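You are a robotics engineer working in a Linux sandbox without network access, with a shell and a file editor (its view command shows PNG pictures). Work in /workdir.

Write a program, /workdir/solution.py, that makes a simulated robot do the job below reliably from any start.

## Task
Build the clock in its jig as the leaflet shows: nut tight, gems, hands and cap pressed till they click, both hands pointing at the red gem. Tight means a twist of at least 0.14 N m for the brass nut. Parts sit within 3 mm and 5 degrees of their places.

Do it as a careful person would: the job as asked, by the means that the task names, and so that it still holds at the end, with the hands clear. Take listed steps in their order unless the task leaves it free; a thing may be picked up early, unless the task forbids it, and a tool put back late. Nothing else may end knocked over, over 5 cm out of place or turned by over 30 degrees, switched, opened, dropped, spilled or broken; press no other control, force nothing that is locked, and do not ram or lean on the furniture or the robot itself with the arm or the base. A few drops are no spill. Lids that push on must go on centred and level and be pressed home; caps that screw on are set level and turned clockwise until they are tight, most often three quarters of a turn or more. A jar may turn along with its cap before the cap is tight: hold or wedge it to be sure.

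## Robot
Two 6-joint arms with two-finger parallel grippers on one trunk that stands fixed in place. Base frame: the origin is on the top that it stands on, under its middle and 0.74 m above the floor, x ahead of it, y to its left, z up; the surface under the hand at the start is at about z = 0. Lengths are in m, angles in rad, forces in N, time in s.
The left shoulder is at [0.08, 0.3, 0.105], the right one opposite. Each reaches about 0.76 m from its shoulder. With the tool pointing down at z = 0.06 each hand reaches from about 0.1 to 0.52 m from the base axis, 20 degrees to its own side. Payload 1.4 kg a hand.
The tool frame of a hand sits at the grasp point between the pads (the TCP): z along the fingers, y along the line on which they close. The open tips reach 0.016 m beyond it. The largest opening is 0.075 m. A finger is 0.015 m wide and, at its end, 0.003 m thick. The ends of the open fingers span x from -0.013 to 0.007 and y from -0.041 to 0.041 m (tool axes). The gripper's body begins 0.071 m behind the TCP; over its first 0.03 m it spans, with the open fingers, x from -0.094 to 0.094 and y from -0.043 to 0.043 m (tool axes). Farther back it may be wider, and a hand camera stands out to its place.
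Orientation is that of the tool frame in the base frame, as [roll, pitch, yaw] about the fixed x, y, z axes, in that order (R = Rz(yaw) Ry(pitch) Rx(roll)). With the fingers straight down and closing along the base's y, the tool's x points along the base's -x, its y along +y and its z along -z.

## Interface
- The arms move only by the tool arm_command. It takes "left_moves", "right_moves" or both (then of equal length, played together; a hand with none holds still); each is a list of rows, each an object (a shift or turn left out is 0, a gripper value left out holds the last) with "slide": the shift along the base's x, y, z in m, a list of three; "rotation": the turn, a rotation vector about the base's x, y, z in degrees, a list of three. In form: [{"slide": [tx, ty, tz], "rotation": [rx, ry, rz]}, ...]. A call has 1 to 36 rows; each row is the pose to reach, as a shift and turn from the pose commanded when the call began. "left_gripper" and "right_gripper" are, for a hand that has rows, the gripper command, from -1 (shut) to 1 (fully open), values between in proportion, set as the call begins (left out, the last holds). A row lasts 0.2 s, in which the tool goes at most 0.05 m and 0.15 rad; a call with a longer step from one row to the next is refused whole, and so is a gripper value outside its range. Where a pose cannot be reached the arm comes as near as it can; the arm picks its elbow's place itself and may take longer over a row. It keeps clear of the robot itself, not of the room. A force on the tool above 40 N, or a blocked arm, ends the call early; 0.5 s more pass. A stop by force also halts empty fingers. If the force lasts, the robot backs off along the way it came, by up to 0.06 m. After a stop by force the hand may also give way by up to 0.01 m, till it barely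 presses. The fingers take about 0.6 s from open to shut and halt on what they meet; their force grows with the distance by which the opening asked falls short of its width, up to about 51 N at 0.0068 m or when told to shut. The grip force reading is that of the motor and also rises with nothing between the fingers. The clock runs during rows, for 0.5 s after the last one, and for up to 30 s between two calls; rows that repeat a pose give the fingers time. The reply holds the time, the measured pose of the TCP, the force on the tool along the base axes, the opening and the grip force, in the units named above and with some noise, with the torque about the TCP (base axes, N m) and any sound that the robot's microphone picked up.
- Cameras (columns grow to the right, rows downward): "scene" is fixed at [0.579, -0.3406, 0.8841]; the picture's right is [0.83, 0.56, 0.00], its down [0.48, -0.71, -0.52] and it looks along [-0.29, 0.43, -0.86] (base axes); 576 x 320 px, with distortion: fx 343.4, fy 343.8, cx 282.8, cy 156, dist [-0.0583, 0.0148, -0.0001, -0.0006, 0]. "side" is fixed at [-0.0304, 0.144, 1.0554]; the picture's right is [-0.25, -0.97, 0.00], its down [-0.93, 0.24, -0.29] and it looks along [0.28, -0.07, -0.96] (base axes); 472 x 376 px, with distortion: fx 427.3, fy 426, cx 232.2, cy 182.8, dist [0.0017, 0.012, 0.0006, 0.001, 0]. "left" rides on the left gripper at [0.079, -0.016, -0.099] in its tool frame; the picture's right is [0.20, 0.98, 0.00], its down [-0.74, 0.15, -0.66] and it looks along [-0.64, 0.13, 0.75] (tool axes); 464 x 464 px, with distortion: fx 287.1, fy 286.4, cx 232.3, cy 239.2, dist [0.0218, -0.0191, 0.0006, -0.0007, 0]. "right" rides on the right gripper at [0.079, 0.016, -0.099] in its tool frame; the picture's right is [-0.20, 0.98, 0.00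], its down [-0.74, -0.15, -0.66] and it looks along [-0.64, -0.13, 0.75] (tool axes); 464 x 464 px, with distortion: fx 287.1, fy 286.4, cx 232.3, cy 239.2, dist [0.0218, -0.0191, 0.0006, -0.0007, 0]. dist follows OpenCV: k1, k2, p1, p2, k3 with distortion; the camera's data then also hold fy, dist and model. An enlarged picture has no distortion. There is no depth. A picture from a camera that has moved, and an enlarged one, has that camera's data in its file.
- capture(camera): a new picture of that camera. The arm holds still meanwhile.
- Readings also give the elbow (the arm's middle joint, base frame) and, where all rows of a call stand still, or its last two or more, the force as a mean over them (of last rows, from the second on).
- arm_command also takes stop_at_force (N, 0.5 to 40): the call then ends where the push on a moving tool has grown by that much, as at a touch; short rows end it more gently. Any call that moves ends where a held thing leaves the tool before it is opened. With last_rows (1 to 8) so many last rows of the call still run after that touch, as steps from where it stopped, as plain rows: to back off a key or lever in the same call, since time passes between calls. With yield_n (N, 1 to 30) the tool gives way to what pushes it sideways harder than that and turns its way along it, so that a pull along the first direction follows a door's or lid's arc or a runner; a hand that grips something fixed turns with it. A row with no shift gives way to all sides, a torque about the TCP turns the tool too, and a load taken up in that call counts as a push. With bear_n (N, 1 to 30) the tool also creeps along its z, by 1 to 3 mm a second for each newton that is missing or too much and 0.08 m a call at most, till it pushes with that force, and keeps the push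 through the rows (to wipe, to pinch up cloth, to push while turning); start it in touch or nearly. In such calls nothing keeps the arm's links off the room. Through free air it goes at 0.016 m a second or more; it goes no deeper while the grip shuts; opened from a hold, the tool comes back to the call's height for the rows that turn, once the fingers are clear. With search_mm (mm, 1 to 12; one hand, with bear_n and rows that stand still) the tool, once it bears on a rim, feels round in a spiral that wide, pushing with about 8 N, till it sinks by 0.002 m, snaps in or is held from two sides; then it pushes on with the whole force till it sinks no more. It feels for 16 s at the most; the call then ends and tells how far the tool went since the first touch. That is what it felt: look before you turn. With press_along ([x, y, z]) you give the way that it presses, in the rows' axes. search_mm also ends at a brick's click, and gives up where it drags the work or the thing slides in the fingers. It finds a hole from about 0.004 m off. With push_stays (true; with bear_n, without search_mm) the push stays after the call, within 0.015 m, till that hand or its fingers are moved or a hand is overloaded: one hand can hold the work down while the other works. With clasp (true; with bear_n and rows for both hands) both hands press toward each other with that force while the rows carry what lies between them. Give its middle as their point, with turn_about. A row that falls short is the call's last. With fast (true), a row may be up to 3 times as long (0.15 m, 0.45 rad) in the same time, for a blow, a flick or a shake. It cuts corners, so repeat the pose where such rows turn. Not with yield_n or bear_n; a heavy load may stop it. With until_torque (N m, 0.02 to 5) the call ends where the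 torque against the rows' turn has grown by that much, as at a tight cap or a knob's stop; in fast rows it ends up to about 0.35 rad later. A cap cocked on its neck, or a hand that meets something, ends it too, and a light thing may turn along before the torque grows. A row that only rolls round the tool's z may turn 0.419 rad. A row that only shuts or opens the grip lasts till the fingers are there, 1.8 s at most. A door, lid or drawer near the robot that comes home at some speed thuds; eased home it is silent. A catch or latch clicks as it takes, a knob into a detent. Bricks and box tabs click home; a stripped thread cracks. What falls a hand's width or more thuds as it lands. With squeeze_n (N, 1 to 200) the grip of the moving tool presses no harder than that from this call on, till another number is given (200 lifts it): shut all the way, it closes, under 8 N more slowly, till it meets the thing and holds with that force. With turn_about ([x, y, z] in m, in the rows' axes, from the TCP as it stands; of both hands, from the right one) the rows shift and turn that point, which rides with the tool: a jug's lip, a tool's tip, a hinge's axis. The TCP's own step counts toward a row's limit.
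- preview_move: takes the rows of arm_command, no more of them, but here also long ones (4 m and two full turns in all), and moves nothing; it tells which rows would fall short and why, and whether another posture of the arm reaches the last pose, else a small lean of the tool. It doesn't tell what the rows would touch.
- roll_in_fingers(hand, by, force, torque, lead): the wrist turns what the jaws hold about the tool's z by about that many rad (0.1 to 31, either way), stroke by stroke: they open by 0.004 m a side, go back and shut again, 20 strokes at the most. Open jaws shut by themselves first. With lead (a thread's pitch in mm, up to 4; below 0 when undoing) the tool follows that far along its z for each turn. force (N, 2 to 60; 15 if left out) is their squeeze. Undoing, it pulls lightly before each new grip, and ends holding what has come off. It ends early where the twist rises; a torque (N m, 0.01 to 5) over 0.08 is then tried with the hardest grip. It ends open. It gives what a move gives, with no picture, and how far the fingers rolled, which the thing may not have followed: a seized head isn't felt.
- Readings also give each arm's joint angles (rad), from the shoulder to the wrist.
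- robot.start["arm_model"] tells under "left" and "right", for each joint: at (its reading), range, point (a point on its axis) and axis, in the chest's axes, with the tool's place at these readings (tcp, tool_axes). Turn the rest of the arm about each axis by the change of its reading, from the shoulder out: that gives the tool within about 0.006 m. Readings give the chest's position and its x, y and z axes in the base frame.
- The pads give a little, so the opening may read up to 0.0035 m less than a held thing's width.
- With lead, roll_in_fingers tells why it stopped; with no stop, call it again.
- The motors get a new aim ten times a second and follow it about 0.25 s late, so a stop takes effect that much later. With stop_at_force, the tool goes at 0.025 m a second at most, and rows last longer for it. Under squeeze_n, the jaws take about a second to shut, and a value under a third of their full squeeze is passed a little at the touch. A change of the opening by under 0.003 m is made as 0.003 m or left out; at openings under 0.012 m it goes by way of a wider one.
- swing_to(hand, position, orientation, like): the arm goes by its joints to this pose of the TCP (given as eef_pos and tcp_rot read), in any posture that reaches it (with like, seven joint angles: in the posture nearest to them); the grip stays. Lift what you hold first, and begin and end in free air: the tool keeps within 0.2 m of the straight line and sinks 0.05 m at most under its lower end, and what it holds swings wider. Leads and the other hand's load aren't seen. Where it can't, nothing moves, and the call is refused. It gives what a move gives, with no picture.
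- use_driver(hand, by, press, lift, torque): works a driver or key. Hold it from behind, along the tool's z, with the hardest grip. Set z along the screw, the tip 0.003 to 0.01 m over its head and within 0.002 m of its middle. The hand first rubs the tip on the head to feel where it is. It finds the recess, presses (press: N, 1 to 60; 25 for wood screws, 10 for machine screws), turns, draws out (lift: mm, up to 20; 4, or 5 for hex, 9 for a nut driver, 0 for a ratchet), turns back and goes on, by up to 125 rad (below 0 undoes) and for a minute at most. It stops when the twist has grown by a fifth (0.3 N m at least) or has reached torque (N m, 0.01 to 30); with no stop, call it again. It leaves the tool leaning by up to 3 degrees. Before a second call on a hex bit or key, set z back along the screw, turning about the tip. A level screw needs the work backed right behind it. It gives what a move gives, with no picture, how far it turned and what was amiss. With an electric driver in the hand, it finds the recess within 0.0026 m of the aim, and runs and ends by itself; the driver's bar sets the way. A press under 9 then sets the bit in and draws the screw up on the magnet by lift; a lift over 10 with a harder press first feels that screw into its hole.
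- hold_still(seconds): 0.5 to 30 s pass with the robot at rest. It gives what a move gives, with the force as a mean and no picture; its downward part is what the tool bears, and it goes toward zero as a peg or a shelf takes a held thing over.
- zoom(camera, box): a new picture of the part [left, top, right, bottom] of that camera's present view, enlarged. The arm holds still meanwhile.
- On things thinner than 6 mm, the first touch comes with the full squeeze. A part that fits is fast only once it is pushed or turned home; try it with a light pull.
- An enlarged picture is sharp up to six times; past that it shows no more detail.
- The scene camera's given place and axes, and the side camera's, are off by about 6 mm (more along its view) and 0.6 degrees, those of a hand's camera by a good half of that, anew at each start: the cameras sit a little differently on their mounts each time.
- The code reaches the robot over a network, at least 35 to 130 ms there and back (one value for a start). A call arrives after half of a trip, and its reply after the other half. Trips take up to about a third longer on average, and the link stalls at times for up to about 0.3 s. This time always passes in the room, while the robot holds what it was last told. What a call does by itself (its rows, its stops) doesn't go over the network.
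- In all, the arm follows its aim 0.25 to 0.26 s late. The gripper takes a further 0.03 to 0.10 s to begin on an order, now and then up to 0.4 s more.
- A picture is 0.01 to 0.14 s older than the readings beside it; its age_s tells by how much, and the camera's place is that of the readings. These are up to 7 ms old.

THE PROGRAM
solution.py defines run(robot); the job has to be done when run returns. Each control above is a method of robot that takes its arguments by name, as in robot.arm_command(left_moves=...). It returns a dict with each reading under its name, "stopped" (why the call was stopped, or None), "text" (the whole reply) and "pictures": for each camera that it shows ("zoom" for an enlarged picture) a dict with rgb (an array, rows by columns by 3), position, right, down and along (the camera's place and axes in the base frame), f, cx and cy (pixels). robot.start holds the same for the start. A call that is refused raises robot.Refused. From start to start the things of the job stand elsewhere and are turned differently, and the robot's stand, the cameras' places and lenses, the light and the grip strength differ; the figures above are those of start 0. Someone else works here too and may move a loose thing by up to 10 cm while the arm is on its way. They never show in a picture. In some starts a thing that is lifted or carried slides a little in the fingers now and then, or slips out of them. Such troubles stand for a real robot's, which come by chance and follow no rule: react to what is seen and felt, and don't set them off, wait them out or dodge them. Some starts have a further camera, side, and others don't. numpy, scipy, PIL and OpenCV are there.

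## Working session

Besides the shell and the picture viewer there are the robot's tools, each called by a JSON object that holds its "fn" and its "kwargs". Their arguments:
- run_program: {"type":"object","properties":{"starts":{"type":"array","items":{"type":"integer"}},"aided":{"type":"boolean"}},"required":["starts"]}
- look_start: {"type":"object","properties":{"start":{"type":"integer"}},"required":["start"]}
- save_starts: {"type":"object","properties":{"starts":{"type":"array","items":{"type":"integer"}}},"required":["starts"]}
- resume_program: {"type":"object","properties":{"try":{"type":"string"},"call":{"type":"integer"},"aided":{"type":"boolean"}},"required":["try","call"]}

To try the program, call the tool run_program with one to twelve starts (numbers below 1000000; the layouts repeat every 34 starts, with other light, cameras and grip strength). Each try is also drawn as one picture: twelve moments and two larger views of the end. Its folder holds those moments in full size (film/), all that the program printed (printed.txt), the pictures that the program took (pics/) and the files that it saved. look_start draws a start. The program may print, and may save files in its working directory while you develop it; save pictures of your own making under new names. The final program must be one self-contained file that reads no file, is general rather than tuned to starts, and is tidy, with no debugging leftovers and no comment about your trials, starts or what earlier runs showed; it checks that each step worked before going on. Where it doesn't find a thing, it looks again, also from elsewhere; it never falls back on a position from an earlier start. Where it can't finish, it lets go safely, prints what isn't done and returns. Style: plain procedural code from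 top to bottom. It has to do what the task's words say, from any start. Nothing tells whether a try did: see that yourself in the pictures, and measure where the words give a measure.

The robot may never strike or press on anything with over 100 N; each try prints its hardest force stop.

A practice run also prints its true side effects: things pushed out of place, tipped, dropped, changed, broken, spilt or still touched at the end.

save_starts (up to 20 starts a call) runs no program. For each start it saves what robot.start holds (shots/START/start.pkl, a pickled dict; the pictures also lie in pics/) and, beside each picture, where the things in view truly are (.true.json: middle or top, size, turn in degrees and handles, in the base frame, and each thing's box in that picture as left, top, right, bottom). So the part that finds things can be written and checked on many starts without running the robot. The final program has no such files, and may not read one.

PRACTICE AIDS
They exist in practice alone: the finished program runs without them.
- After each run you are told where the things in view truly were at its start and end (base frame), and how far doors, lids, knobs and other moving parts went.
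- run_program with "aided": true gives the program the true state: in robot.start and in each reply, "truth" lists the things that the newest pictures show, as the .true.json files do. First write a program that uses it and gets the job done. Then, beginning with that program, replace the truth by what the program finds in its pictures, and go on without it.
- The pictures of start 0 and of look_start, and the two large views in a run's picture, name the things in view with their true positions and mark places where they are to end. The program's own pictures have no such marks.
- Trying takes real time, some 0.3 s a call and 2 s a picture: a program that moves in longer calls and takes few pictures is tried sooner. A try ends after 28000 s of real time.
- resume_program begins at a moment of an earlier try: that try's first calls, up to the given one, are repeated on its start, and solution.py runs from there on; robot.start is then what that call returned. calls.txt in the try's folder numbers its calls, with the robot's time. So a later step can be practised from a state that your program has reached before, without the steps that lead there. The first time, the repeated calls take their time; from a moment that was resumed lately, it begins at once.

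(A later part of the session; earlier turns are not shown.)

View /workdir/v/a.png

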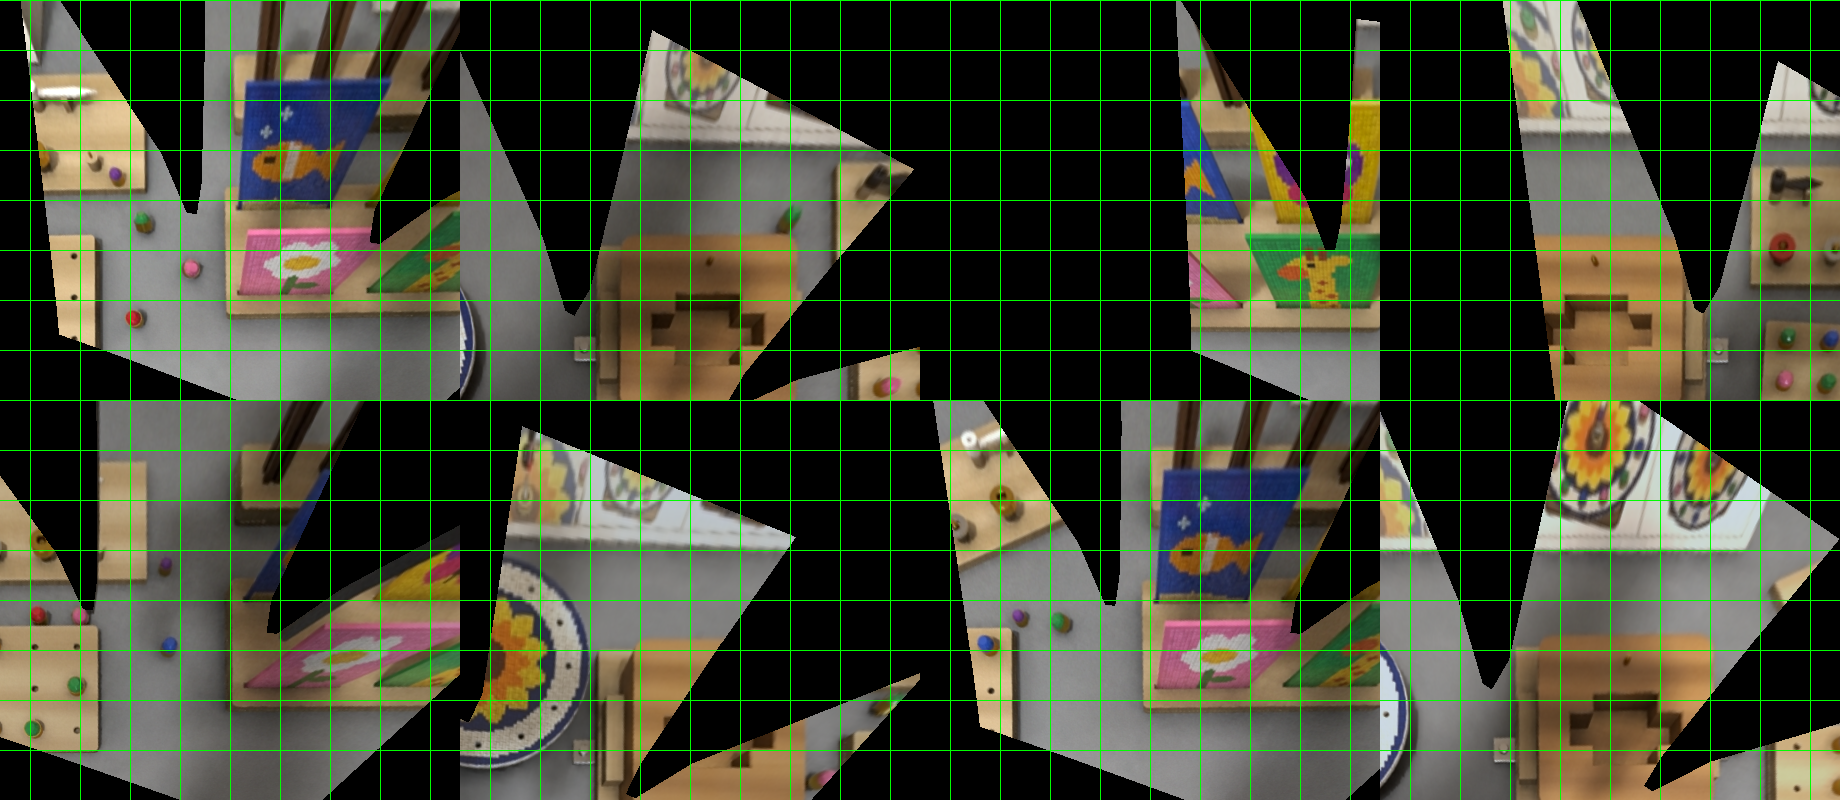

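```bash
cd /workdir && wc -l src/*.py && cat mk.sh dev.py && cat src/10_geometry.py src/15_shapes.py src/16_parts.py src/20_arm.py
```

```text
   90 src/10_geometry.py
   40 src/15_shapes.py
   43 src/16_parts.py
  111 src/20_arm.py
  281 src/30_vision.py
   58 src/35_table.py
   96 src/40_survey.py
  719 total
#!/bin/bash
# mk.sh [experiment]: concatenates the sources into solution.py
cd /workdir
if [ -n "$1" ]; then cat src/*.py dev.py "$@" > solution.py; else cat src/*.py > solution.py; fi
python3 -m py_compile solution.py
import pickle, time
LOG=open('log.txt','w')
def log(*a):
    print(*[np.round(x,4).tolist() if isinstance(x,np.ndarray) else (round(float(x),4) if isinstance(x,(float,np.floating)) else x) for x in a],file=LOG,flush=True)
"""Builds the sunflower clock of the leaflet with two arms and the cameras on their hands."""
from types import SimpleNamespace as Record

import cv2
import numpy as np
from scipy.optimize import least_squares
from scipy.spatial import ConvexHull
from scipy.spatial.transform import Rotation

MM = 0.001
DEG = np.pi / 180
UP = np.array([0.0, 0.0, 1.0])
HANDS = ("left", "right")


class Trouble(Exception):
    """A step did not work."""


# ---------------------------------------------------------------- poses (4 x 4 matrices)

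def unit(v):
    return v / np.maximum(np.linalg.norm(v, axis=-1, keepdims=True), 1e-12)


def wrap(angle):
    return (angle + np.pi) % (2 * np.pi) - np.pi


def pose(rotation=None, position=(0, 0, 0)):
    T = np.eye(4)
    if rotation is not None:
        T[:3, :3] = rotation
    T[:3, 3] = position
    return T


def turn(vector):
    return cv2.Rodrigues(np.asarray(vector, float))[0]


def turn_of(rotation):
    return Rotation.from_matrix(rotation).as_rotvec()


def turn_onto(a, b):
    """The smallest rotation that takes direction a to direction b."""
    axis = np.cross(a, b)
    return turn(unit(axis) * np.arctan2(np.linalg.norm(axis), np.dot(a, b)))


def level(position, yaw=0.0):
    return pose(turn(UP * yaw), position)


def yaw_of(T):
    return np.arctan2(T[1, 0], T[0, 0])


def tilt_of(T):
    return np.arccos(np.clip(T[2, 2], -1, 1))


def inverse(T):
    return pose(T[:3, :3].T, -T[:3, :3].T @ T[:3, 3])


def placed(T, points):
    return np.asarray(points, float) @ T[:3, :3].T + T[:3, 3]


def shifted(T, shift):
    return pose(T[:3, :3], T[:3, 3] + shift)


def nudged(T, x):
    """T turned about its own origin by x[:3] and shifted by x[3:], in the outer axes."""
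    return pose(turn(x[:3]) @ T[:3, :3], T[:3, 3] + x[3:6])


def difference(A, B):
    """The turn and shift that take B to A."""
    return np.r_[turn_of(A[:3, :3] @ B[:3, :3].T), A[:3, 3] - B[:3, 3]]


def circle(radius, z=0.0, count=24):
    a = np.arange(count) * 2 * np.pi / count
    return np.c_[radius * np.cos(a), radius * np.sin(a), np.full(count, z)]




# ---------------------------------------------------------------- shapes: lists of convex solids and flat marks, in mm

def solid(colour, points):
    points = np.asarray(points, float) * MM
    planes = ConvexHull(points).equations
    return Record(colour=colour, points=points, planes=planes[np.unique(planes.round(5), axis=0, return_index=True)[1]])


def mark(colour, outline, z):
    """A flat patch that faces up. Its outline runs anticlockwise."""
    return Record(colour=colour, points=np.c_[np.asarray(outline)[:, :2], np.full(len(outline), z)] * MM, planes=None)


def lathe(colour, *rings, at=(0, 0)):
    return solid(colour, np.concatenate([circle(radius, z, 32) + [*at, 0] for radius, z in rings]))


def spot(colour, radius, z, at=(0, 0)):
    return mark(colour, circle(radius) + [*at, 0], z)


def oblong(x0, x1, y0, y1, corner=0.0):
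    middles = ((x1 - corner, y1 - corner), (x0 + corner, y1 - corner), (x0 + corner, y0 + corner), (x1 - corner, y0 + corner))
    return np.array([(x + corner * np.cos(a), y + corner * np.sin(a)) for i, (x, y) in enumerate(middles)
                     for a in (i + np.linspace(0, 1, 5 if corner else 1)) * np.pi / 2])


def prism(colour, outline, bottom, top):
    return solid(colour, [(x, y, z) for z in (bottom, top) for x, y in outline])


def mosaic(colour, inside, z, cell=2.8):
    """The patch of the dial's tiles whose middles pass the test inside(radius, angle)."""
    x, y = np.meshgrid(*2 * [(np.arange(68) - 33.5) * cell])
    tiles = np.kron(inside(np.hypot(x, y), np.arctan2(y, x)), np.ones((6, 6))).astype(np.uint8)
    outline = max(cv2.findContours(tiles, cv2.RETR_EXTERNAL, cv2.CHAIN_APPROX_SIMPLE)[0], key=len)[::-1, 0]
    return mark(colour, (np.round((outline + 0.5) / 6) - 34) * cell, z)


def gripper_shape(gap):
    """The two finger tips, the two finger roots and the body, in the tool frame."""
    def section(z, x0, x1, y0, y1):
        return [(x, gap / 2 / MM + y, z) for x in (x0, x1) for y in (y0, y1)]
    knee = section(-11.3, -28, 7, 0.65, 7.7)
    parts = (section(16, -6, 6.5, 0, 3) + knee, knee + section(-58, 7.5, 7.6, 3.9, 27) + section(-35, -53.6, -53, 3.4, 13) + section(-58, -53.6, -53, 3.4, 13))
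    return [solid("black", np.array(part) * [1, side, 1]) for part in parts for side in (1, -1)] + [prism(None, oblong(-94, 8, -72, 72), -100, -56)]


def gem_shape(colour):
    return [lathe("brass", (1.3, -4), (2.5, -2), (2.4, 0)), lathe("brass", (7.4, 0), (8, 0.6), (8, 8)),
            lathe(colour, (7.5, 8), (6.5, 10.7), (4, 13.2))]


def hand_shape(colour, bore, *half_blade):
    return [lathe(colour, (7, 0), (7, 8)), prism(colour, [*half_blade, *[(x, -y) for x, y in half_blade]], 1.5, 3.2), spot(None, bore, 8)]


BASE_TOP, POCKET_FLOOR, PLATE_TOP, TRAY_TOP, BOARD_TOP, POST_TOP, PEDESTAL_TOP = np.array([36, 16, 10, 12, 8, 18, 30]) * MM
GEM_RING, PEG_RADIUS, DIAL_RADIUS = np.array([76, 50, 95]) * MM
HALF_POCKET = [(24.5, 27.5), (8, 27.5), (8, 47.7), (-20, 47.7), (-20, 27.5), (-36.6, 27.5)]

SHAPES = {
    "base": [prism("pine", oblong(-94, 94, -94, 94), 0, 10), prism("oak", oblong(-75, 75, -75, 75, 12), 10, 35.3),
             mark(None, oblong(-75, 75, -75, 75, 12), 36), mark(None, HALF_POCKET + [(x, -y) for x, y in HALF_POCKET[::-1]], 35.5),
             lathe("brass", (2.2, 36), (2.2, 39), (1.2, 40.5), at=(50, 0)),
             *[prism(None, oblong(76, 91.6, -38, 38) @ turn(UP * k * np.pi / 2)[:2, :2], 10, 21) for k in range(4)]],
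    "tray": [prism("pine", oblong(-60, 60, -80, 80, 4), 0, 12), *[spot(None, 2.8, 12, (x, y)) for x in (-40, 0, 40) for y in (-60, -20, 20, 60)]],
    "board": [prism("pine", oblong(-55, 57, -110, 105), 0, 8)],
    "movement": [prism("black", oblong(-36, 24, -27, 27, 2.6), 0, 16), mark("label", oblong(-32.2, -20, -23.1, 23.1), 16.1),
                 lathe("brass", (4, 16), (4, 33), (3, 34)), lathe("steel", (2.5, 34), (2.5, 41.3), (1.8, 42)), lathe("steel", (1.25, 42), (1.25, 54.5))],
    "dial": [lathe(None, (95, 0), (95, 3.8)), mosaic("white", lambda r, a: r < 87.3, 4), mosaic("navy", lambda r, a: r < 64.4, 4),
             mosaic("yellow", lambda r, a: r < 47 + 10.5 * np.abs(np.sin(6 * a)) ** 1.5, 4),
             mosaic("orange", lambda r, a: r < 29.75 + 11.25 * np.abs(np.cos(6 * a)) ** 0.7, 4), mosaic("brown", lambda r, a: r < 19.4, 4)],
    "rubber washer": [lathe("rubber", (12, 0), (12, 4)), spot(None, 4.6, 4)],
    "steel washer": [lathe(None, (11, 0), (11, 1.8)), spot("steel", 11, 2), spot(None, 4.7, 2)],
    "nut": [lathe("brass", (10.3, 0), (11, 0.7), (11, 7.3), (10.3, 8)), spot(None, 4.5, 8)],
    "hour hand": hand_shape("black", 3, (6, 3), (27.7, 6.2), (42, 0.8)),
    "minute hand": hand_shape("white", 1.6, (6, 2.6), (40, 4), (62, 0.5)),
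    "cap": [lathe("brass", (6.5, 0), (6.5, 8)), lathe("purple", (5.85, 8), (4.95, 10.2), (3.15, 12))],
    **{colour + " gem": gem_shape(colour) for colour in ("red", "blue", "green", "pink")},
}
# ---------------------------------------------------------------- the arms

ARM_BASE = {"left": np.array([0.06, 0.3, 0.0]), "right": np.array([0.06, -0.3, 0.0])}
SHOULDER_OUT, SHOULDER_UP = 0.02, 0.105
UPPER_ARM, FOREARM, FOREARM_RISE, WRIST_LINK = 0.2640, 0.2522, 1.8110, 0.0740
WRIST_IN_TOOL = np.array([-0.044, 0.0, -0.1663])
FINGERS_DOWN = np.diag([-1.0, 1.0, -1.0])
JOINT_LOW = np.array([-2.5, -1.536, 0.035, -1.536, -1.536, -2.059])
JOINT_HIGH = np.array([2.5, 2.059, 3.054, 1.536, 1.536, 2.059])
FULL_GAP = 0.075

robot = None
reading = {}
joint_error = {hand: np.zeros(6) for hand in HANDS}
opening = {hand: FULL_GAP for hand in HANDS}


def joint_points(hand, q):
    """Shoulder, elbow, wrist joint and wrist centre. q: bearing, shoulder, elbow, wrist pitch, swing, roll."""
    out = np.array([np.cos(q[0]), np.sin(q[0]), 0.0])
    points = [ARM_BASE[hand] + SHOULDER_OUT * out + SHOULDER_UP * UP]
    rises = (np.pi / 2 - q[1], FOREARM_RISE - q[1] - q[2], np.pi / 2 - q[1] - q[2] - q[3])
    for length, rise in zip((UPPER_ARM, FOREARM, WRIST_LINK), rises):
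        points.append(points[-1] + length * (np.cos(rise) * out + np.sin(rise) * UP))
    return np.array(points)


def forward(hand, q):
    R = turn(UP * q[0]) @ turn([0, q[1] + q[2] + q[3] - np.pi, 0]) @ turn([q[4], 0, 0]) @ turn(UP * q[5]) @ FINGERS_DOWN
    return pose(R, joint_points(hand, q)[-1] - R @ WRIST_IN_TOOL)


def joints_for(hand, T):
    """The joint angles that put the tool at T, and the room left to the nearest limit (below 0: out of reach)."""
    wrist = placed(T, WRIST_IN_TOOL) - ARM_BASE[hand]
    bearing = np.arctan2(wrist[1], wrist[0])
    R = turn(-UP * bearing) @ T[:3, :3] @ FINGERS_DOWN
    pitch, swing, roll = np.arctan2(R[0, 2], R[2, 2]), -np.arcsin(np.clip(R[1, 2], -1, 1)), np.arctan2(R[1, 0], R[1, 1])
    out = np.hypot(wrist[0], wrist[1]) - SHOULDER_OUT + WRIST_LINK * np.sin(pitch)
    up = wrist[2] - SHOULDER_UP + WRIST_LINK * np.cos(pitch)
    span = np.hypot(out, up)
    at_shoulder = np.arccos(np.clip((UPPER_ARM ** 2 + span ** 2 - FOREARM ** 2) / (2 * UPPER_ARM * span), -1, 1))
    at_wrist = np.arccos(np.clip((FOREARM ** 2 + span ** 2 - UPPER_ARM ** 2) / (2 * FOREARM * span), -1, 1))
    shoulder = np.pi / 2 - np.arctan2(up, out) - at_shoulder
    elbow = FOREARM_RISE - np.pi / 2 + at_shoulder + at_wrist
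    q = np.array([bearing, shoulder, elbow, pitch + np.pi - shoulder - elbow, swing, roll])
    motor = q - joint_error[hand]
    stretch = at_shoulder + at_wrist - 0.3 if span < UPPER_ARM + FOREARM else -0.3 - 10 * (span - UPPER_ARM - FOREARM)
    return q, min(np.min(motor - JOINT_LOW), np.min(JOINT_HIGH - motor), stretch)


def corrected(hand, T, error=None):
    """Where the tool truly is when the motors read T."""
    return forward(hand, joints_for(hand, T)[0] + (joint_error[hand] if error is None else error))


def as_read(hand, T):
    return corrected(hand, T, -joint_error[hand])


def read_pose(hand):
    return pose(Rotation.from_euler("xyz", reading[hand + "_tcp_rot"]).as_matrix(), reading[hand + "_eef_pos"])


def tool(hand):
    return corrected(hand, read_pose(hand))


def hand_turn(heading, lean=0.0, side=0.0):
    """Fingers down with the camera looking along heading, then leaned ahead and aside."""
    return turn(UP * heading) @ turn([side, 0, 0]) @ turn([0, -lean, 0]) @ FINGERS_DOWN


def call(control, **arguments):
    try:
        reply = getattr(robot, control)(**arguments)
    except robot.Refused as refusal:
        raise Trouble(f"{control} was refused: {refusal}")
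    reading.update({key: value for key, value in reply.items() if key.startswith(HANDS)})
    return reply


def command(hand, steps, gap=None, **options):
    """One arm_command. Each step is a turn and a shift from the present pose."""
    rows = [{"rotation": (np.asarray(s[:3]) / DEG).tolist(), "slide": np.asarray(s[3:], float).tolist()} for s in steps]
    if gap is not None:
        opening[hand] = gap
        options[hand + "_gripper"] = float(np.clip(2 * gap / FULL_GAP - 1, -1, 1))
    return call("arm_command", **{hand + "_moves": rows}, **options)


def between(A, B, stride, twist=0.13):
    """Poses on the straight way from A to B, A left out."""
    d = difference(B, A)
    count = int(np.ceil(max(np.linalg.norm(d[3:]) / stride, np.linalg.norm(d[:3]) / twist, 1)))
    return [nudged(A, d * (i + 1) / count) for i in range(count)]


def follow(hand, poses, stride=0.04, rest=1, **options):
    """Takes the tool through these true poses."""
    way = [read_pose(hand)]
    for T in poses:
        way += between(way[-1], as_read(hand, T), stride)
    way += way[-1:] * rest
    for first in range(0, len(way) - 1, 36):
        reply = command(hand, [difference(T, way[first]) for T in way[first + 1:first + 37]], **options)
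        if reply["stopped"]:
            break
    return reply
```

```bash
cd /workdir && cat src/30_vision.py src/35_table.py src/40_survey.py
```

```text
# ---------------------------------------------------------------- pictures

# Hue and its spread in degrees; saturation where it starts, is full, and ends; brightness from and to (the table's is 1).
COLOURS = {
    "red": (358, 13, 0.40, 0.65, 2, 0.2, 9), "pink": (340, 15, 0.12, 0.32, 0.7, 0.45, 9),
    "blue": (222, 18, 0.20, 0.50, 2, 0.15, 9), "green": (135, 30, 0.15, 0.45, 2, 0.1, 9),
    "purple": (282, 26, 0.15, 0.42, 2, 0.15, 9), "label": (108, 16, 0.30, 0.55, 2, 0.35, 9),
    "rubber": (5, 11, 0.45, 0.70, 2, 0.3, 9), "brass": (40, 13, 0.30, 0.82, 2, 0.15, 9),
    "steel": (0, 999, -1, 0, 0.22, 0.3, 9), "black": (0, 999, -1, 0, 0.4, 0, 0.55), "white": (0, 999, -1, 0, 0.22, 0.85, 9),
    "pine": (35, 10, 0.18, 0.32, 0.55, 0.4, 9), "oak": (29, 8, 0.40, 0.56, 0.78, 0.25, 9),
    "navy": (228, 25, 0.20, 0.45, 2, 0.1, 1.1), "yellow": (50, 9, 0.45, 0.70, 2, 0.5, 9),
    "orange": (29, 10, 0.60, 0.85, 2, 0.7, 9), "brown": (20, 13, 0.35, 0.60, 2, 0.1, 0.8),
}

mount_given = {}
mount_error = {hand: np.zeros(6) for hand in HANDS}
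table_colour = {}


def camera_pose(picture):
    axes = np.array([picture["right"], picture["down"], picture["along"]], float).T
    return pose(Rotation.from_matrix(axes).as_matrix(), picture["position"])


def mount(hand):
    return nudged(np.eye(4), mount_error[hand]) @ mount_given[hand]


def view_of(camera, picture):
    view = Record(camera=camera, raw=picture["rgb"].astype(np.float32), given=camera_pose(picture),
                  K=np.array([[picture["f"], 0, picture["cx"]], [0, picture.get("fy", picture["f"]), picture["cy"]], [0, 0, 1]]),
                  dist=np.array(picture.get("dist", np.zeros(5)), float), gap=reading.get(camera + "_finger_gap"))
    return refreshed(view)


def refreshed(view):
    """Applies what is known by now of the arm, the camera's mount and its colour cast."""
    view.rgb = view.raw / table_colour.get(view.camera, np.float32(130))
    view.T, view.gripper = view.given, []
    if view.camera in HANDS:
        view.read = view.given @ inverse(mount_given[view.camera])
        view.tool = corrected(view.camera, view.read)
        view.T = view.tool @ mount(view.camera)
        view.gripper = gripper_shape(view.gap)
    view.eye = view.T[:3, 3]
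    return view


def project(view, points):
    local = (np.asarray(points, float) - view.eye) @ view.T[:3, :3]
    flat = local[..., :2] / np.maximum(local[..., 2:], 1e-3)
    x, y = flat[..., 0], flat[..., 1]
    k1, k2, p1, p2 = view.dist[:4]
    r2 = np.minimum(x * x + y * y, 2.0)
    grow = 1 + k1 * r2 + k2 * r2 * r2
    bent = np.stack([x * grow + 2 * p1 * x * y + p2 * (r2 + 2 * x * x), y * grow + 2 * p2 * x * y + p1 * (r2 + 2 * y * y)], -1)
    return bent * view.K.diagonal()[:2] + view.K[:2, 2]


def on_plane(view, pixels, z):
    flat = cv2.undistortPoints(np.asarray(pixels, float).reshape(-1, 1, 2), view.K, view.dist).reshape(-1, 2)
    rays = np.c_[flat, np.ones(len(flat))] @ view.T[:3, :3].T
    return view.eye + rays * ((z - view.eye[2]) / np.minimum(rays[:, 2:], -1e-3))


def pixel_size(view, point):
    return max((point - view.eye) @ view.T[:3, 2], 0.02) / view.K[0, 0]


def sample(view, pixels):
    pixels = pixels.astype(np.float32)
    return cv2.remap(view.rgb, pixels[..., 0], pixels[..., 1], cv2.INTER_LINEAR, borderMode=cv2.BORDER_REPLICATE)


def likeness(rgb, colour):
    """From 0 to 1: how well each pixel has this colour."""
    hue, spread, faint, full, vivid, dark, bright = COLOURS[colour]
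    h, s, v = np.moveaxis(cv2.cvtColor(np.ascontiguousarray(rgb, np.float32), cv2.COLOR_RGB2HSV), -1, 0)
    v = np.log(np.maximum(v, 0.01))
    margins = [(spread - np.abs((h - hue + 180) % 360 - 180)) / 6, (s - faint) / (full - faint) - 0.5, (vivid - s) / 0.12,
               (v - float(np.log(dark + 0.002))) / 0.5, (float(np.log(bright)) - v) / 0.5]
    return np.clip(np.min(margins, axis=0) + 0.5, 0, 1)


def blocked(eye, points, solids, margin=0.0, reach=1.0):
    """Which of the lines of sight from the eye to the points meet one of the solids."""
    hit = np.zeros(len(points), bool)
    for piece in solids:
        if piece.planes is not None:
            rate = (points - eye) @ piece.planes[:, :3].T + 1e-15
            crossing = (margin - piece.planes[:, 3] - piece.planes[:, :3] @ eye) / rate
            hit |= np.where(rate < 0, crossing, 0).max(1) < np.minimum(np.where(rate > 0, crossing, 9).min(1), reach)
    return hit


def in_sight(view, points, margin=0.7 * MM):
    pixels = project(view, points)
    seen = np.all((pixels > 2) & (pixels < np.array(view.rgb.shape[1::-1]) - 3), axis=1)
    if view.gripper:
        back = inverse(view.tool)
        seen[seen] = ~blocked(placed(back, view.eye), placed(back, points[seen]), view.gripper, margin)
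    return seen


# ---------------------------------------------------------------- fitting a shape to a picture

def outline_of(view, shape, T, count=300):
    """Points on the edges of the shape that face the camera, with their outward normals in the picture and colours."""
    eye = placed(inverse(T), view.eye)
    loops = []
    for piece in shape:
        corners = piece.points
        if piece.planes is not None:
            corners = corners[cv2.convexHull(project(view, placed(T, corners)).astype(np.float32), clockwise=True, returnPoints=False)[:, 0]]
        elif eye[2] < corners[0, 2]:
            continue
        corners = np.r_[corners, corners[:1]]
        loops.append((piece, corners, np.r_[0, np.cumsum(np.linalg.norm(np.diff(corners, axis=0), axis=1))]))
    spacing = max(sum(way[-1] for _, _, way in loops) / count, 1.5 * pixel_size(view, T[:3, 3]))
    points, normals, colours = [], [], []
    for piece, corners, way in loops:
        at = np.arange(min(spacing, way[-1]) / 2, way[-1], spacing)
        here, ahead = (np.stack([np.interp(s, way, c) for c in corners.T], 1) for s in (at, at + 0.01 * MM))
        others = [other for other in shape if other is not piece]
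        free = ~blocked(eye, here, others, -0.1 * MM)
        if piece.colour:
            free &= ~blocked(eye, here, [other for other in others if other.colour == piece.colour and piece.planes is not None], 0.1 * MM, 9)
        along = unit(project(view, placed(T, ahead[free])) - project(view, placed(T, here[free])))
        points.append(placed(T, here[free]))
        normals.append(along[:, ::-1] * [-1, 1])
        colours += [piece.colour or ""] * free.sum()
    return np.concatenate(points), np.concatenate(normals), np.array(colours)


def grid(reach, step):
    """Shifts within reach along each axis."""
    axes = [np.arange(-np.floor(r / step + 0.01), np.floor(r / step + 0.01) + 1) * step for r in reach]
    return np.stack(np.meshgrid(*axes), -1).reshape(-1, 3)


def open_pixels(view):
    """1 where the picture shows something other than the gripper."""
    mask = np.ones(view.rgb.shape[:2], np.uint8)
    for piece in view.gripper:
        cv2.fillConvexPoly(mask, cv2.convexHull(project(view, placed(view.tool, piece.points)).round().astype(np.int32)), 0)
    return cv2.erode(mask, np.ones((5, 5), np.uint8))


def match(view, shape, starts, shifts, step, count=120):
    """Tries each start with each shift. For each start: how well the colours fill the outline, and the best pose."""
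    width = max(0.7 * step / pixel_size(view, starts[0][:3, 3]), 1.0)
    visible = open_pixels(view).astype(np.float32)
    maps = {colour: cv2.GaussianBlur(likeness(view.rgb, colour), (0, 0), 0.5 * width) for colour in {piece.colour for piece in shape} - {None}}
    found = []
    for T in starts:
        points, normals, colours = outline_of(view, shape, T, count)
        total, seen = 0.0, 0.0
        for colour in set(colours) - {""}:
            pixels = project(view, points[colours == colour] + shifts[:, None]).astype(np.float32)
            across = (normals[colours == colour] * width).astype(np.float32)
            inner, outer, shown = (cv2.remap(image, at, None, cv2.INTER_LINEAR) for image, at in
                                   ((maps[colour], pixels - across), (maps[colour], pixels + across), (visible, pixels)))
            total, seen = total + np.sum((inner - outer) * shown, axis=1), seen + shown.sum(1)
        score = total / np.maximum(seen, 0.6 * np.sum(colours != ""))
        found.append((score.max(), shifted(T, shifts[score.argmax()])))
    return sorted(found, key=lambda entry: -entry[0])


def seek_edges(view, pixels, normals, colours, reach):
    """How far along each normal the picture's edge lies, within reach, and from 0 to 1 how clear it is."""
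    step = max(reach / 8, 0.5)
    half, side = max(int(round(0.9 / step)), 1), 6
    offsets = np.arange(-int(reach / step) - 1 - side, int(reach / step) + 2 + side) * step
    lines = pixels[:, None] + normals[:, None] * offsets[:, None]
    rgb = np.mean([sample(view, lines + k * step * normals[:, None, ::-1] * [-1, 1]) for k in (-1, 0, 1)], axis=0)
    tone = np.log(rgb + 0.12)
    tone -= 0.6 * tone.mean(-1, keepdims=True)
    score = np.linalg.norm(np.roll(tone, half, 1) - np.roll(tone, -half, 1), axis=-1)[:, side:-side]
    weight = np.full(score.shape, 0.7)
    for colour in set(colours) - {""}:
        like = likeness(rgb[colours == colour], colour)
        fall = np.mean([np.roll(like, k, 1) - np.roll(like, -k, 1) for k in range(half, side + 1)], axis=0)[:, side:-side]
        weight[colours == colour] = np.clip(0.15 + 1.7 * fall, 0.02, 1)
    offsets, rows = offsets[side:-side], np.arange(len(score))
    peaks = (score[:, 1:-1] >= score[:, :-2]) & (score[:, 1:-1] >= score[:, 2:])
    strength = (score / (score + 0.08) * weight)[:, 1:-1] * peaks
    best = np.argmax(strength * np.exp(-0.7 * (offsets[1:-1] / reach) ** 2), axis=1)
    before, peak, after = (score[rows, best + i] for i in range(3))
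    fraction = np.clip(0.5 * (after - before) / (2 * peak - before - after + 1e-9), -0.5, 0.5)
    return offsets[best + 1] + fraction * step, np.clip(1.6 * strength[rows, best], 0, 1)


def fit(views, shape, start, slack, reach, axes=np.eye(3), count=300):
    """Moves the shape till its edges lie on those in the views.

    slack: how far (rad and m, about and along the axes) it may be expected to lie from start.
    reach: how far edges are sought at first. The result's quality runs from 0 to 1.
    """
    prior = np.kron(np.eye(2), axes.T) / np.asarray(slack)[:, None]
    T = start
    for scale in (1, 1, 0.6, 0.4, 0.25, 0.15, 0.1, 0.1):
        rows, misses, weights, spans = [], [], [], []
        for view in views:
            points, normals, colours = outline_of(view, shape, T, count)
            seen = in_sight(view, points)
            if seen.sum() < 8:
                continue
            points, normals, colours = points[seen], normals[seen], colours[seen]
            pixels = project(view, points)
            size = pixel_size(view, T[:3, 3])
            span = max(scale * reach / size, 1.5, 0.6 * MM / size)
            miss, clear = seek_edges(view, pixels, normals, colours, span)
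            slope = np.stack([np.sum((project(view, points + 1e-5 * e) - pixels) * normals, 1) for e in np.eye(3)], 1) / 1e-5
            noise = max(0.7, 0.12 * MM / size)
            rows.append(np.c_[np.cross(points - T[:3, 3], slope), slope] / noise)
            misses.append(miss / noise)
            weights.append(clear)
            spans.append(np.full(len(miss), span / noise))
        if not rows:
            return Record(T=start, quality=0.0, points=0, knowledge=np.zeros((6, 6)))
        rows, misses, weights, spans = (np.concatenate(part) for part in (rows, misses, weights, spans))
        move, pull = np.zeros(6), prior.T @ prior @ difference(start, T)
        for _ in range(4):
            trust = weights / (1 + ((misses - rows @ move) / (0.35 * spans)) ** 2)
            knowledge = rows.T @ (rows * trust[:, None])
            move = np.linalg.solve(knowledge + prior.T @ prior, rows.T @ (trust * misses) + pull)
        T = nudged(T, move)
    return Record(T=T, quality=float(np.mean(trust)), points=len(trust), knowledge=knowledge)


# ---------------------------------------------------------------- calibration

fixes = []


def find_fingers(views):
    """Sets the camera's place on its hand by where the finger tips show."""
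    hand = views[0].camera
    tips, T = views[0].gripper[:2], views[0].tool
    bare = [Record(**{**vars(view), "gripper": []}) for view in views]
    start = match(bare[0], tips, [T], grid([0.010, 0.010, 0.020], 2 * MM) @ views[0].T[:3, :3].T, 2 * MM)[0][1]
    found = fit(bare, tips, start, [1e-4] * 3 + [0.01] * 3, 2.5 * MM)
    if found.quality > 0.45:
        mount_error[hand][3:] += (inverse(found.T) @ T)[:3, 3]
    return found.quality > 0.45


def add_fix(view, thing, found):
    """Keeps where a view showed a thing that lies level at a known height."""
    spread = [0.2 * DEG] * 3 + [1 * MM + 0.003 * np.linalg.norm(found.T[:3, 3] - view.eye)] * 3
    covariance = 6 * np.linalg.inv(found.knowledge + np.eye(6)) + np.diag(spread) ** 2
    fixes.append(Record(hand=view.camera, q=joints_for(view.camera, view.read)[0], thing=thing,
                        seen=inverse(view.T) @ found.T, weight=np.linalg.inv(np.linalg.cholesky(covariance))))


def calibrate():
    """Finds the joint errors and camera tilts with which all fixes agree, and where the things then lie."""
    things = list({id(fix.thing): fix.thing for fix in fixes}.values())
    index = {id(thing): 18 + 3 * i for i, thing in enumerate(things)}

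    def place(x, thing):
        i = index[id(thing)]
        return level([x[i], x[i + 1], thing.T[2, 3]], x[i + 2])

    def misses(x):
        errors = {hand: x[9 * i:9 * i + 9] for i, hand in enumerate(HANDS)}
        mounts = {hand: pose(turn(errors[hand][6:]), mount_error[hand][3:]) @ mount_given[hand] for hand in HANDS}
        return np.concatenate([x[:18] / np.tile([2.5 * DEG] * 6 + [0.3 * DEG] * 3, 2)] + [
            fix.weight @ difference(forward(fix.hand, fix.q + errors[fix.hand][:6]) @ mounts[fix.hand] @ fix.seen, place(x, fix.thing))
            for fix in fixes])

    x = np.concatenate([np.r_[joint_error[hand], mount_error[hand][:3]] for hand in HANDS] + [[*thing.T[:2, 3], yaw_of(thing.T)] for thing in things])
    for loss in ("soft_l1", "cauchy"):
        x = least_squares(misses, x, loss=loss, f_scale=2.0, x_scale=0.01, max_nfev=15, ftol=1e-4).x
    for i, hand in enumerate(HANDS):
        joint_error[hand], mount_error[hand][:3] = x[9 * i:9 * i + 6], x[9 * i + 6:9 * i + 9]
    for thing in things:
        thing.T = place(x, thing)
    return misses(x)[18:].reshape(-1, 6)


# ---------------------------------------------------------------- what lies on the table, as a map of heights

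MAP_CORNER, MAP_CELLS = np.array([-0.2, -0.9]), (1100, 1800)
POSTS = [(-30, 75), (-30, 25), (-30, -25), (-30, -75), (30, 80), (30, -20)]
ROBOT_FEET = [lathe(None, (52, 0), (52, 30)), lathe(None, (35, 0), (35, 400)),
              *[piece for y in (300, -300) for piece in (prism(None, oblong(20, 100, y - 102, y + 102), 0, 5), lathe(None, (48, 0), (48, 200), at=(60, y)))]]
# What stands with a thing without being part of its shape. The leaflet leans behind the jig, the lantern kit stands to its right.
AROUND = {
    "base": [prism(None, oblong(-14, 14, -116, 116), 0, 8),
             *[prism(None, oblong(185 + 0.3 * z, 400, -190, 290), 0, z + 20) for z in range(0, 300, 20)],
             prism(None, oblong(-80, 400, -900, -425), 0, 18), prism(None, oblong(-70, 400, -900, -440), 0, 135), prism(None, oblong(110, 400, -900, -440), 0, 175)],
    "board": [lathe(None, (6, 8), (6, 23), at=at) for at in POSTS],
}

things = []


def all_of(kind):
    return [thing for thing in things if thing.kind == kind]


def the(kind):
    if not all_of(kind):
        raise Trouble(f"the {kind} was not found")
    return all_of(kind)[0]


def note(kind, T):
    things.append(Record(kind=kind, T=T, fixed=False, misses=0))
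    return things[-1]


def forget(thing):
    things[:] = [other for other in things if other is not thing]


def cells(points):
    return np.clip(np.round((np.asarray(points)[..., :2] - MAP_CORNER) / MM), 0, np.array(MAP_CELLS) - 1).astype(np.int32)


def height_map(among, widen=0.0):
    """The greatest height over each square mm, with every outline widened."""
    bodies = [piece.points for piece in ROBOT_FEET] + [
        placed(thing.T, piece.points) for thing in among for piece in SHAPES[thing.kind] + AROUND.get(thing.kind, []) if piece.planes is not None]
    heights = np.zeros(MAP_CELLS, np.float32)
    for points in sorted(bodies, key=lambda points: points[:, 2].max()):
        outline = cv2.convexHull(cells(points)[:, ::-1].copy())
        cv2.fillConvexPoly(heights, outline, points[:, 2].max())
        if widen:
            cv2.polylines(heights, [outline], True, points[:, 2].max(), int(2 * widen / MM))
    return heights


def height_at(heights, points):
    at = cells(points)
    return heights[at[..., 0], at[..., 1]]


# ---------------------------------------------------------------- finding the large things

# Colour by which it is first spotted, height of that colour, height of its foot, turns to try in degrees.
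LARGE = {
    "dial": ("yellow", 0.034, PEDESTAL_TOP, range(0, 30, 6)),
    "base": ("oak", BASE_TOP, 0.0, range(-18, 19, 6)),
    "tray": ("pine", TRAY_TOP, 0.0, range(-90, 90, 9)),
    "board": ("pine", BOARD_TOP, 0.0, range(-45, 46, 6)),
}
ROUGH, LEVEL = [6 * DEG] * 3 + [0.03] * 3, [1 * DEG, 1 * DEG, 6 * DEG, 0.01, 0.01, 4 * MM]


def learn_colour_cast(views):
    """Takes the grey of the table as white."""
    pixels = np.concatenate([view.raw[:len(view.raw) // (3 if view.gripper else 1):3, ::3].reshape(-1, 3) for view in views])
    pixels = pixels[pixels.max(1) > np.percentile(pixels.max(1), 30)] + 1
    grey = np.median(pixels[np.ptp(pixels, axis=1) < 0.25 * pixels.max(1)], axis=0)
    for _ in range(2):
        grey = np.median(pixels[np.ptp(np.log(pixels / grey), axis=1) < 0.1], axis=0)
    table_colour[views[0].camera] = grey.astype(np.float32)


def patches(view, colour, z, least, most, sureness=0.6):
    """The middles of the patches of this colour that show between least and most square mm if they lie at height z."""
    mask = (likeness(view.rgb, colour) > sureness) * open_pixels(view)
    _, _, stats, middles = cv2.connectedComponentsWithStats(mask)
    keep = np.nonzero(stats[1:, 4] > 3)[0] + 1
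    points = on_plane(view, middles[keep], z) if len(keep) else []
    return [p for p, count in zip(points, stats[keep, 4]) if least < count * (pixel_size(view, p) / MM) ** 2 < most
            and -0.03 < p[0] < 0.6 and np.linalg.norm(p - view.eye) < (0.65 if view.gripper else 1.5)]


def share_in_sight(view, shape, T):
    return np.mean(in_sight(view, outline_of(view, shape, T, 100)[0]))


def twelve_o_clock(view, T):
    """The dial's pose with x toward its white triangle, or None where that doesn't show."""
    turns = [T @ level((0, 0, 0), hour * np.pi / 6) for hour in range(12)]
    spots = np.array([placed(t, [[56 * MM, 0, 4 * MM]])[0] for t in turns])
    white = sample(view, project(view, spots)[None])[0].min(1) * in_sight(view, spots)
    best, second = np.argsort(-white)[:2]
    return turns[best] if white[best] > max(0.7, 1.7 * white[second]) else None


def fit_large(view, kind, starts, slack, reach):
    found = max((fit([view], SHAPES[kind], T, slack, reach) for T in starts), key=lambda f: f.quality)
    return found if found.quality > (0.4 if kind == "dial" else 0.5) and share_in_sight(view, SHAPES[kind], found.T) > 0.55 else None


def spot_large(view, kind, slack):
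    """Looks for the thing anywhere in the view."""
    colour, top, foot, turns = LARGE[kind]
    results = []
    for seed in patches(view, colour, top, 900, 50000):
        starts = [level([*seed[:2], foot], a * DEG) for a in turns]
        score, best = match(view, SHAPES[kind], starts, grid([0.07, 0.07, 0], 0.01), 0.01, 80)[0]
        if score > 0.15:
            starts = [best @ level([0, 0, z * slack[5]], a * DEG) for z in (-0.7, 0, 0.7) for a in (-8, 0, 8)]
            ranked = match(view, SHAPES[kind], starts, grid([0.03, 0.03, 0], 0.005), 0.005)
            results.append(fit_large(view, kind, [T for _, T in ranked[:3]], slack, 0.012))
    found = max(filter(None, results), key=lambda f: f.quality, default=None)
    if found and kind == "dial":
        T = twelve_o_clock(view, found.T)
        found = None if T is None else fit_large(view, kind, [T], slack, 2 * MM)
    return found


def flat_at(T, z):
    return level([*T[:2, 3], z], yaw_of(T))


def take_bearings(views):
    """Finds the dial, the base and the tray, and calibrates the arms on them."""
    for kind in ("dial", "base", "tray"):
        if not all_of(kind):
            sightings = sorted(((view, found) for view in views if (found := spot_large(view, kind, ROUGH))), key=lambda s: -s[1].quality)
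            for view, found in sightings:
                thing = all_of(kind)[0] if all_of(kind) else note(kind, flat_at(found.T, LARGE[kind][2]))
                if np.linalg.norm((found.T - thing.T)[:2, 3]) < 0.06 and abs(wrap(yaw_of(found.T) - yaw_of(thing.T))) < 15 * DEG:
                    add_fix(view, thing, found)
    for reach in (8 * MM, 4 * MM):
        if fixes:
            calibrate()
        fixes.clear()
        for view in map(refreshed, views):
            for thing in all_of("dial") + all_of("base") + all_of("tray"):
                found = fit_large(view, thing.kind, [thing.T], [2 * DEG] * 3 + [0.01] * 3, reach)
                if found:
                    add_fix(view, thing, found)
    if fixes:
        calibrate()
    for view in views:
        refreshed(view)
```

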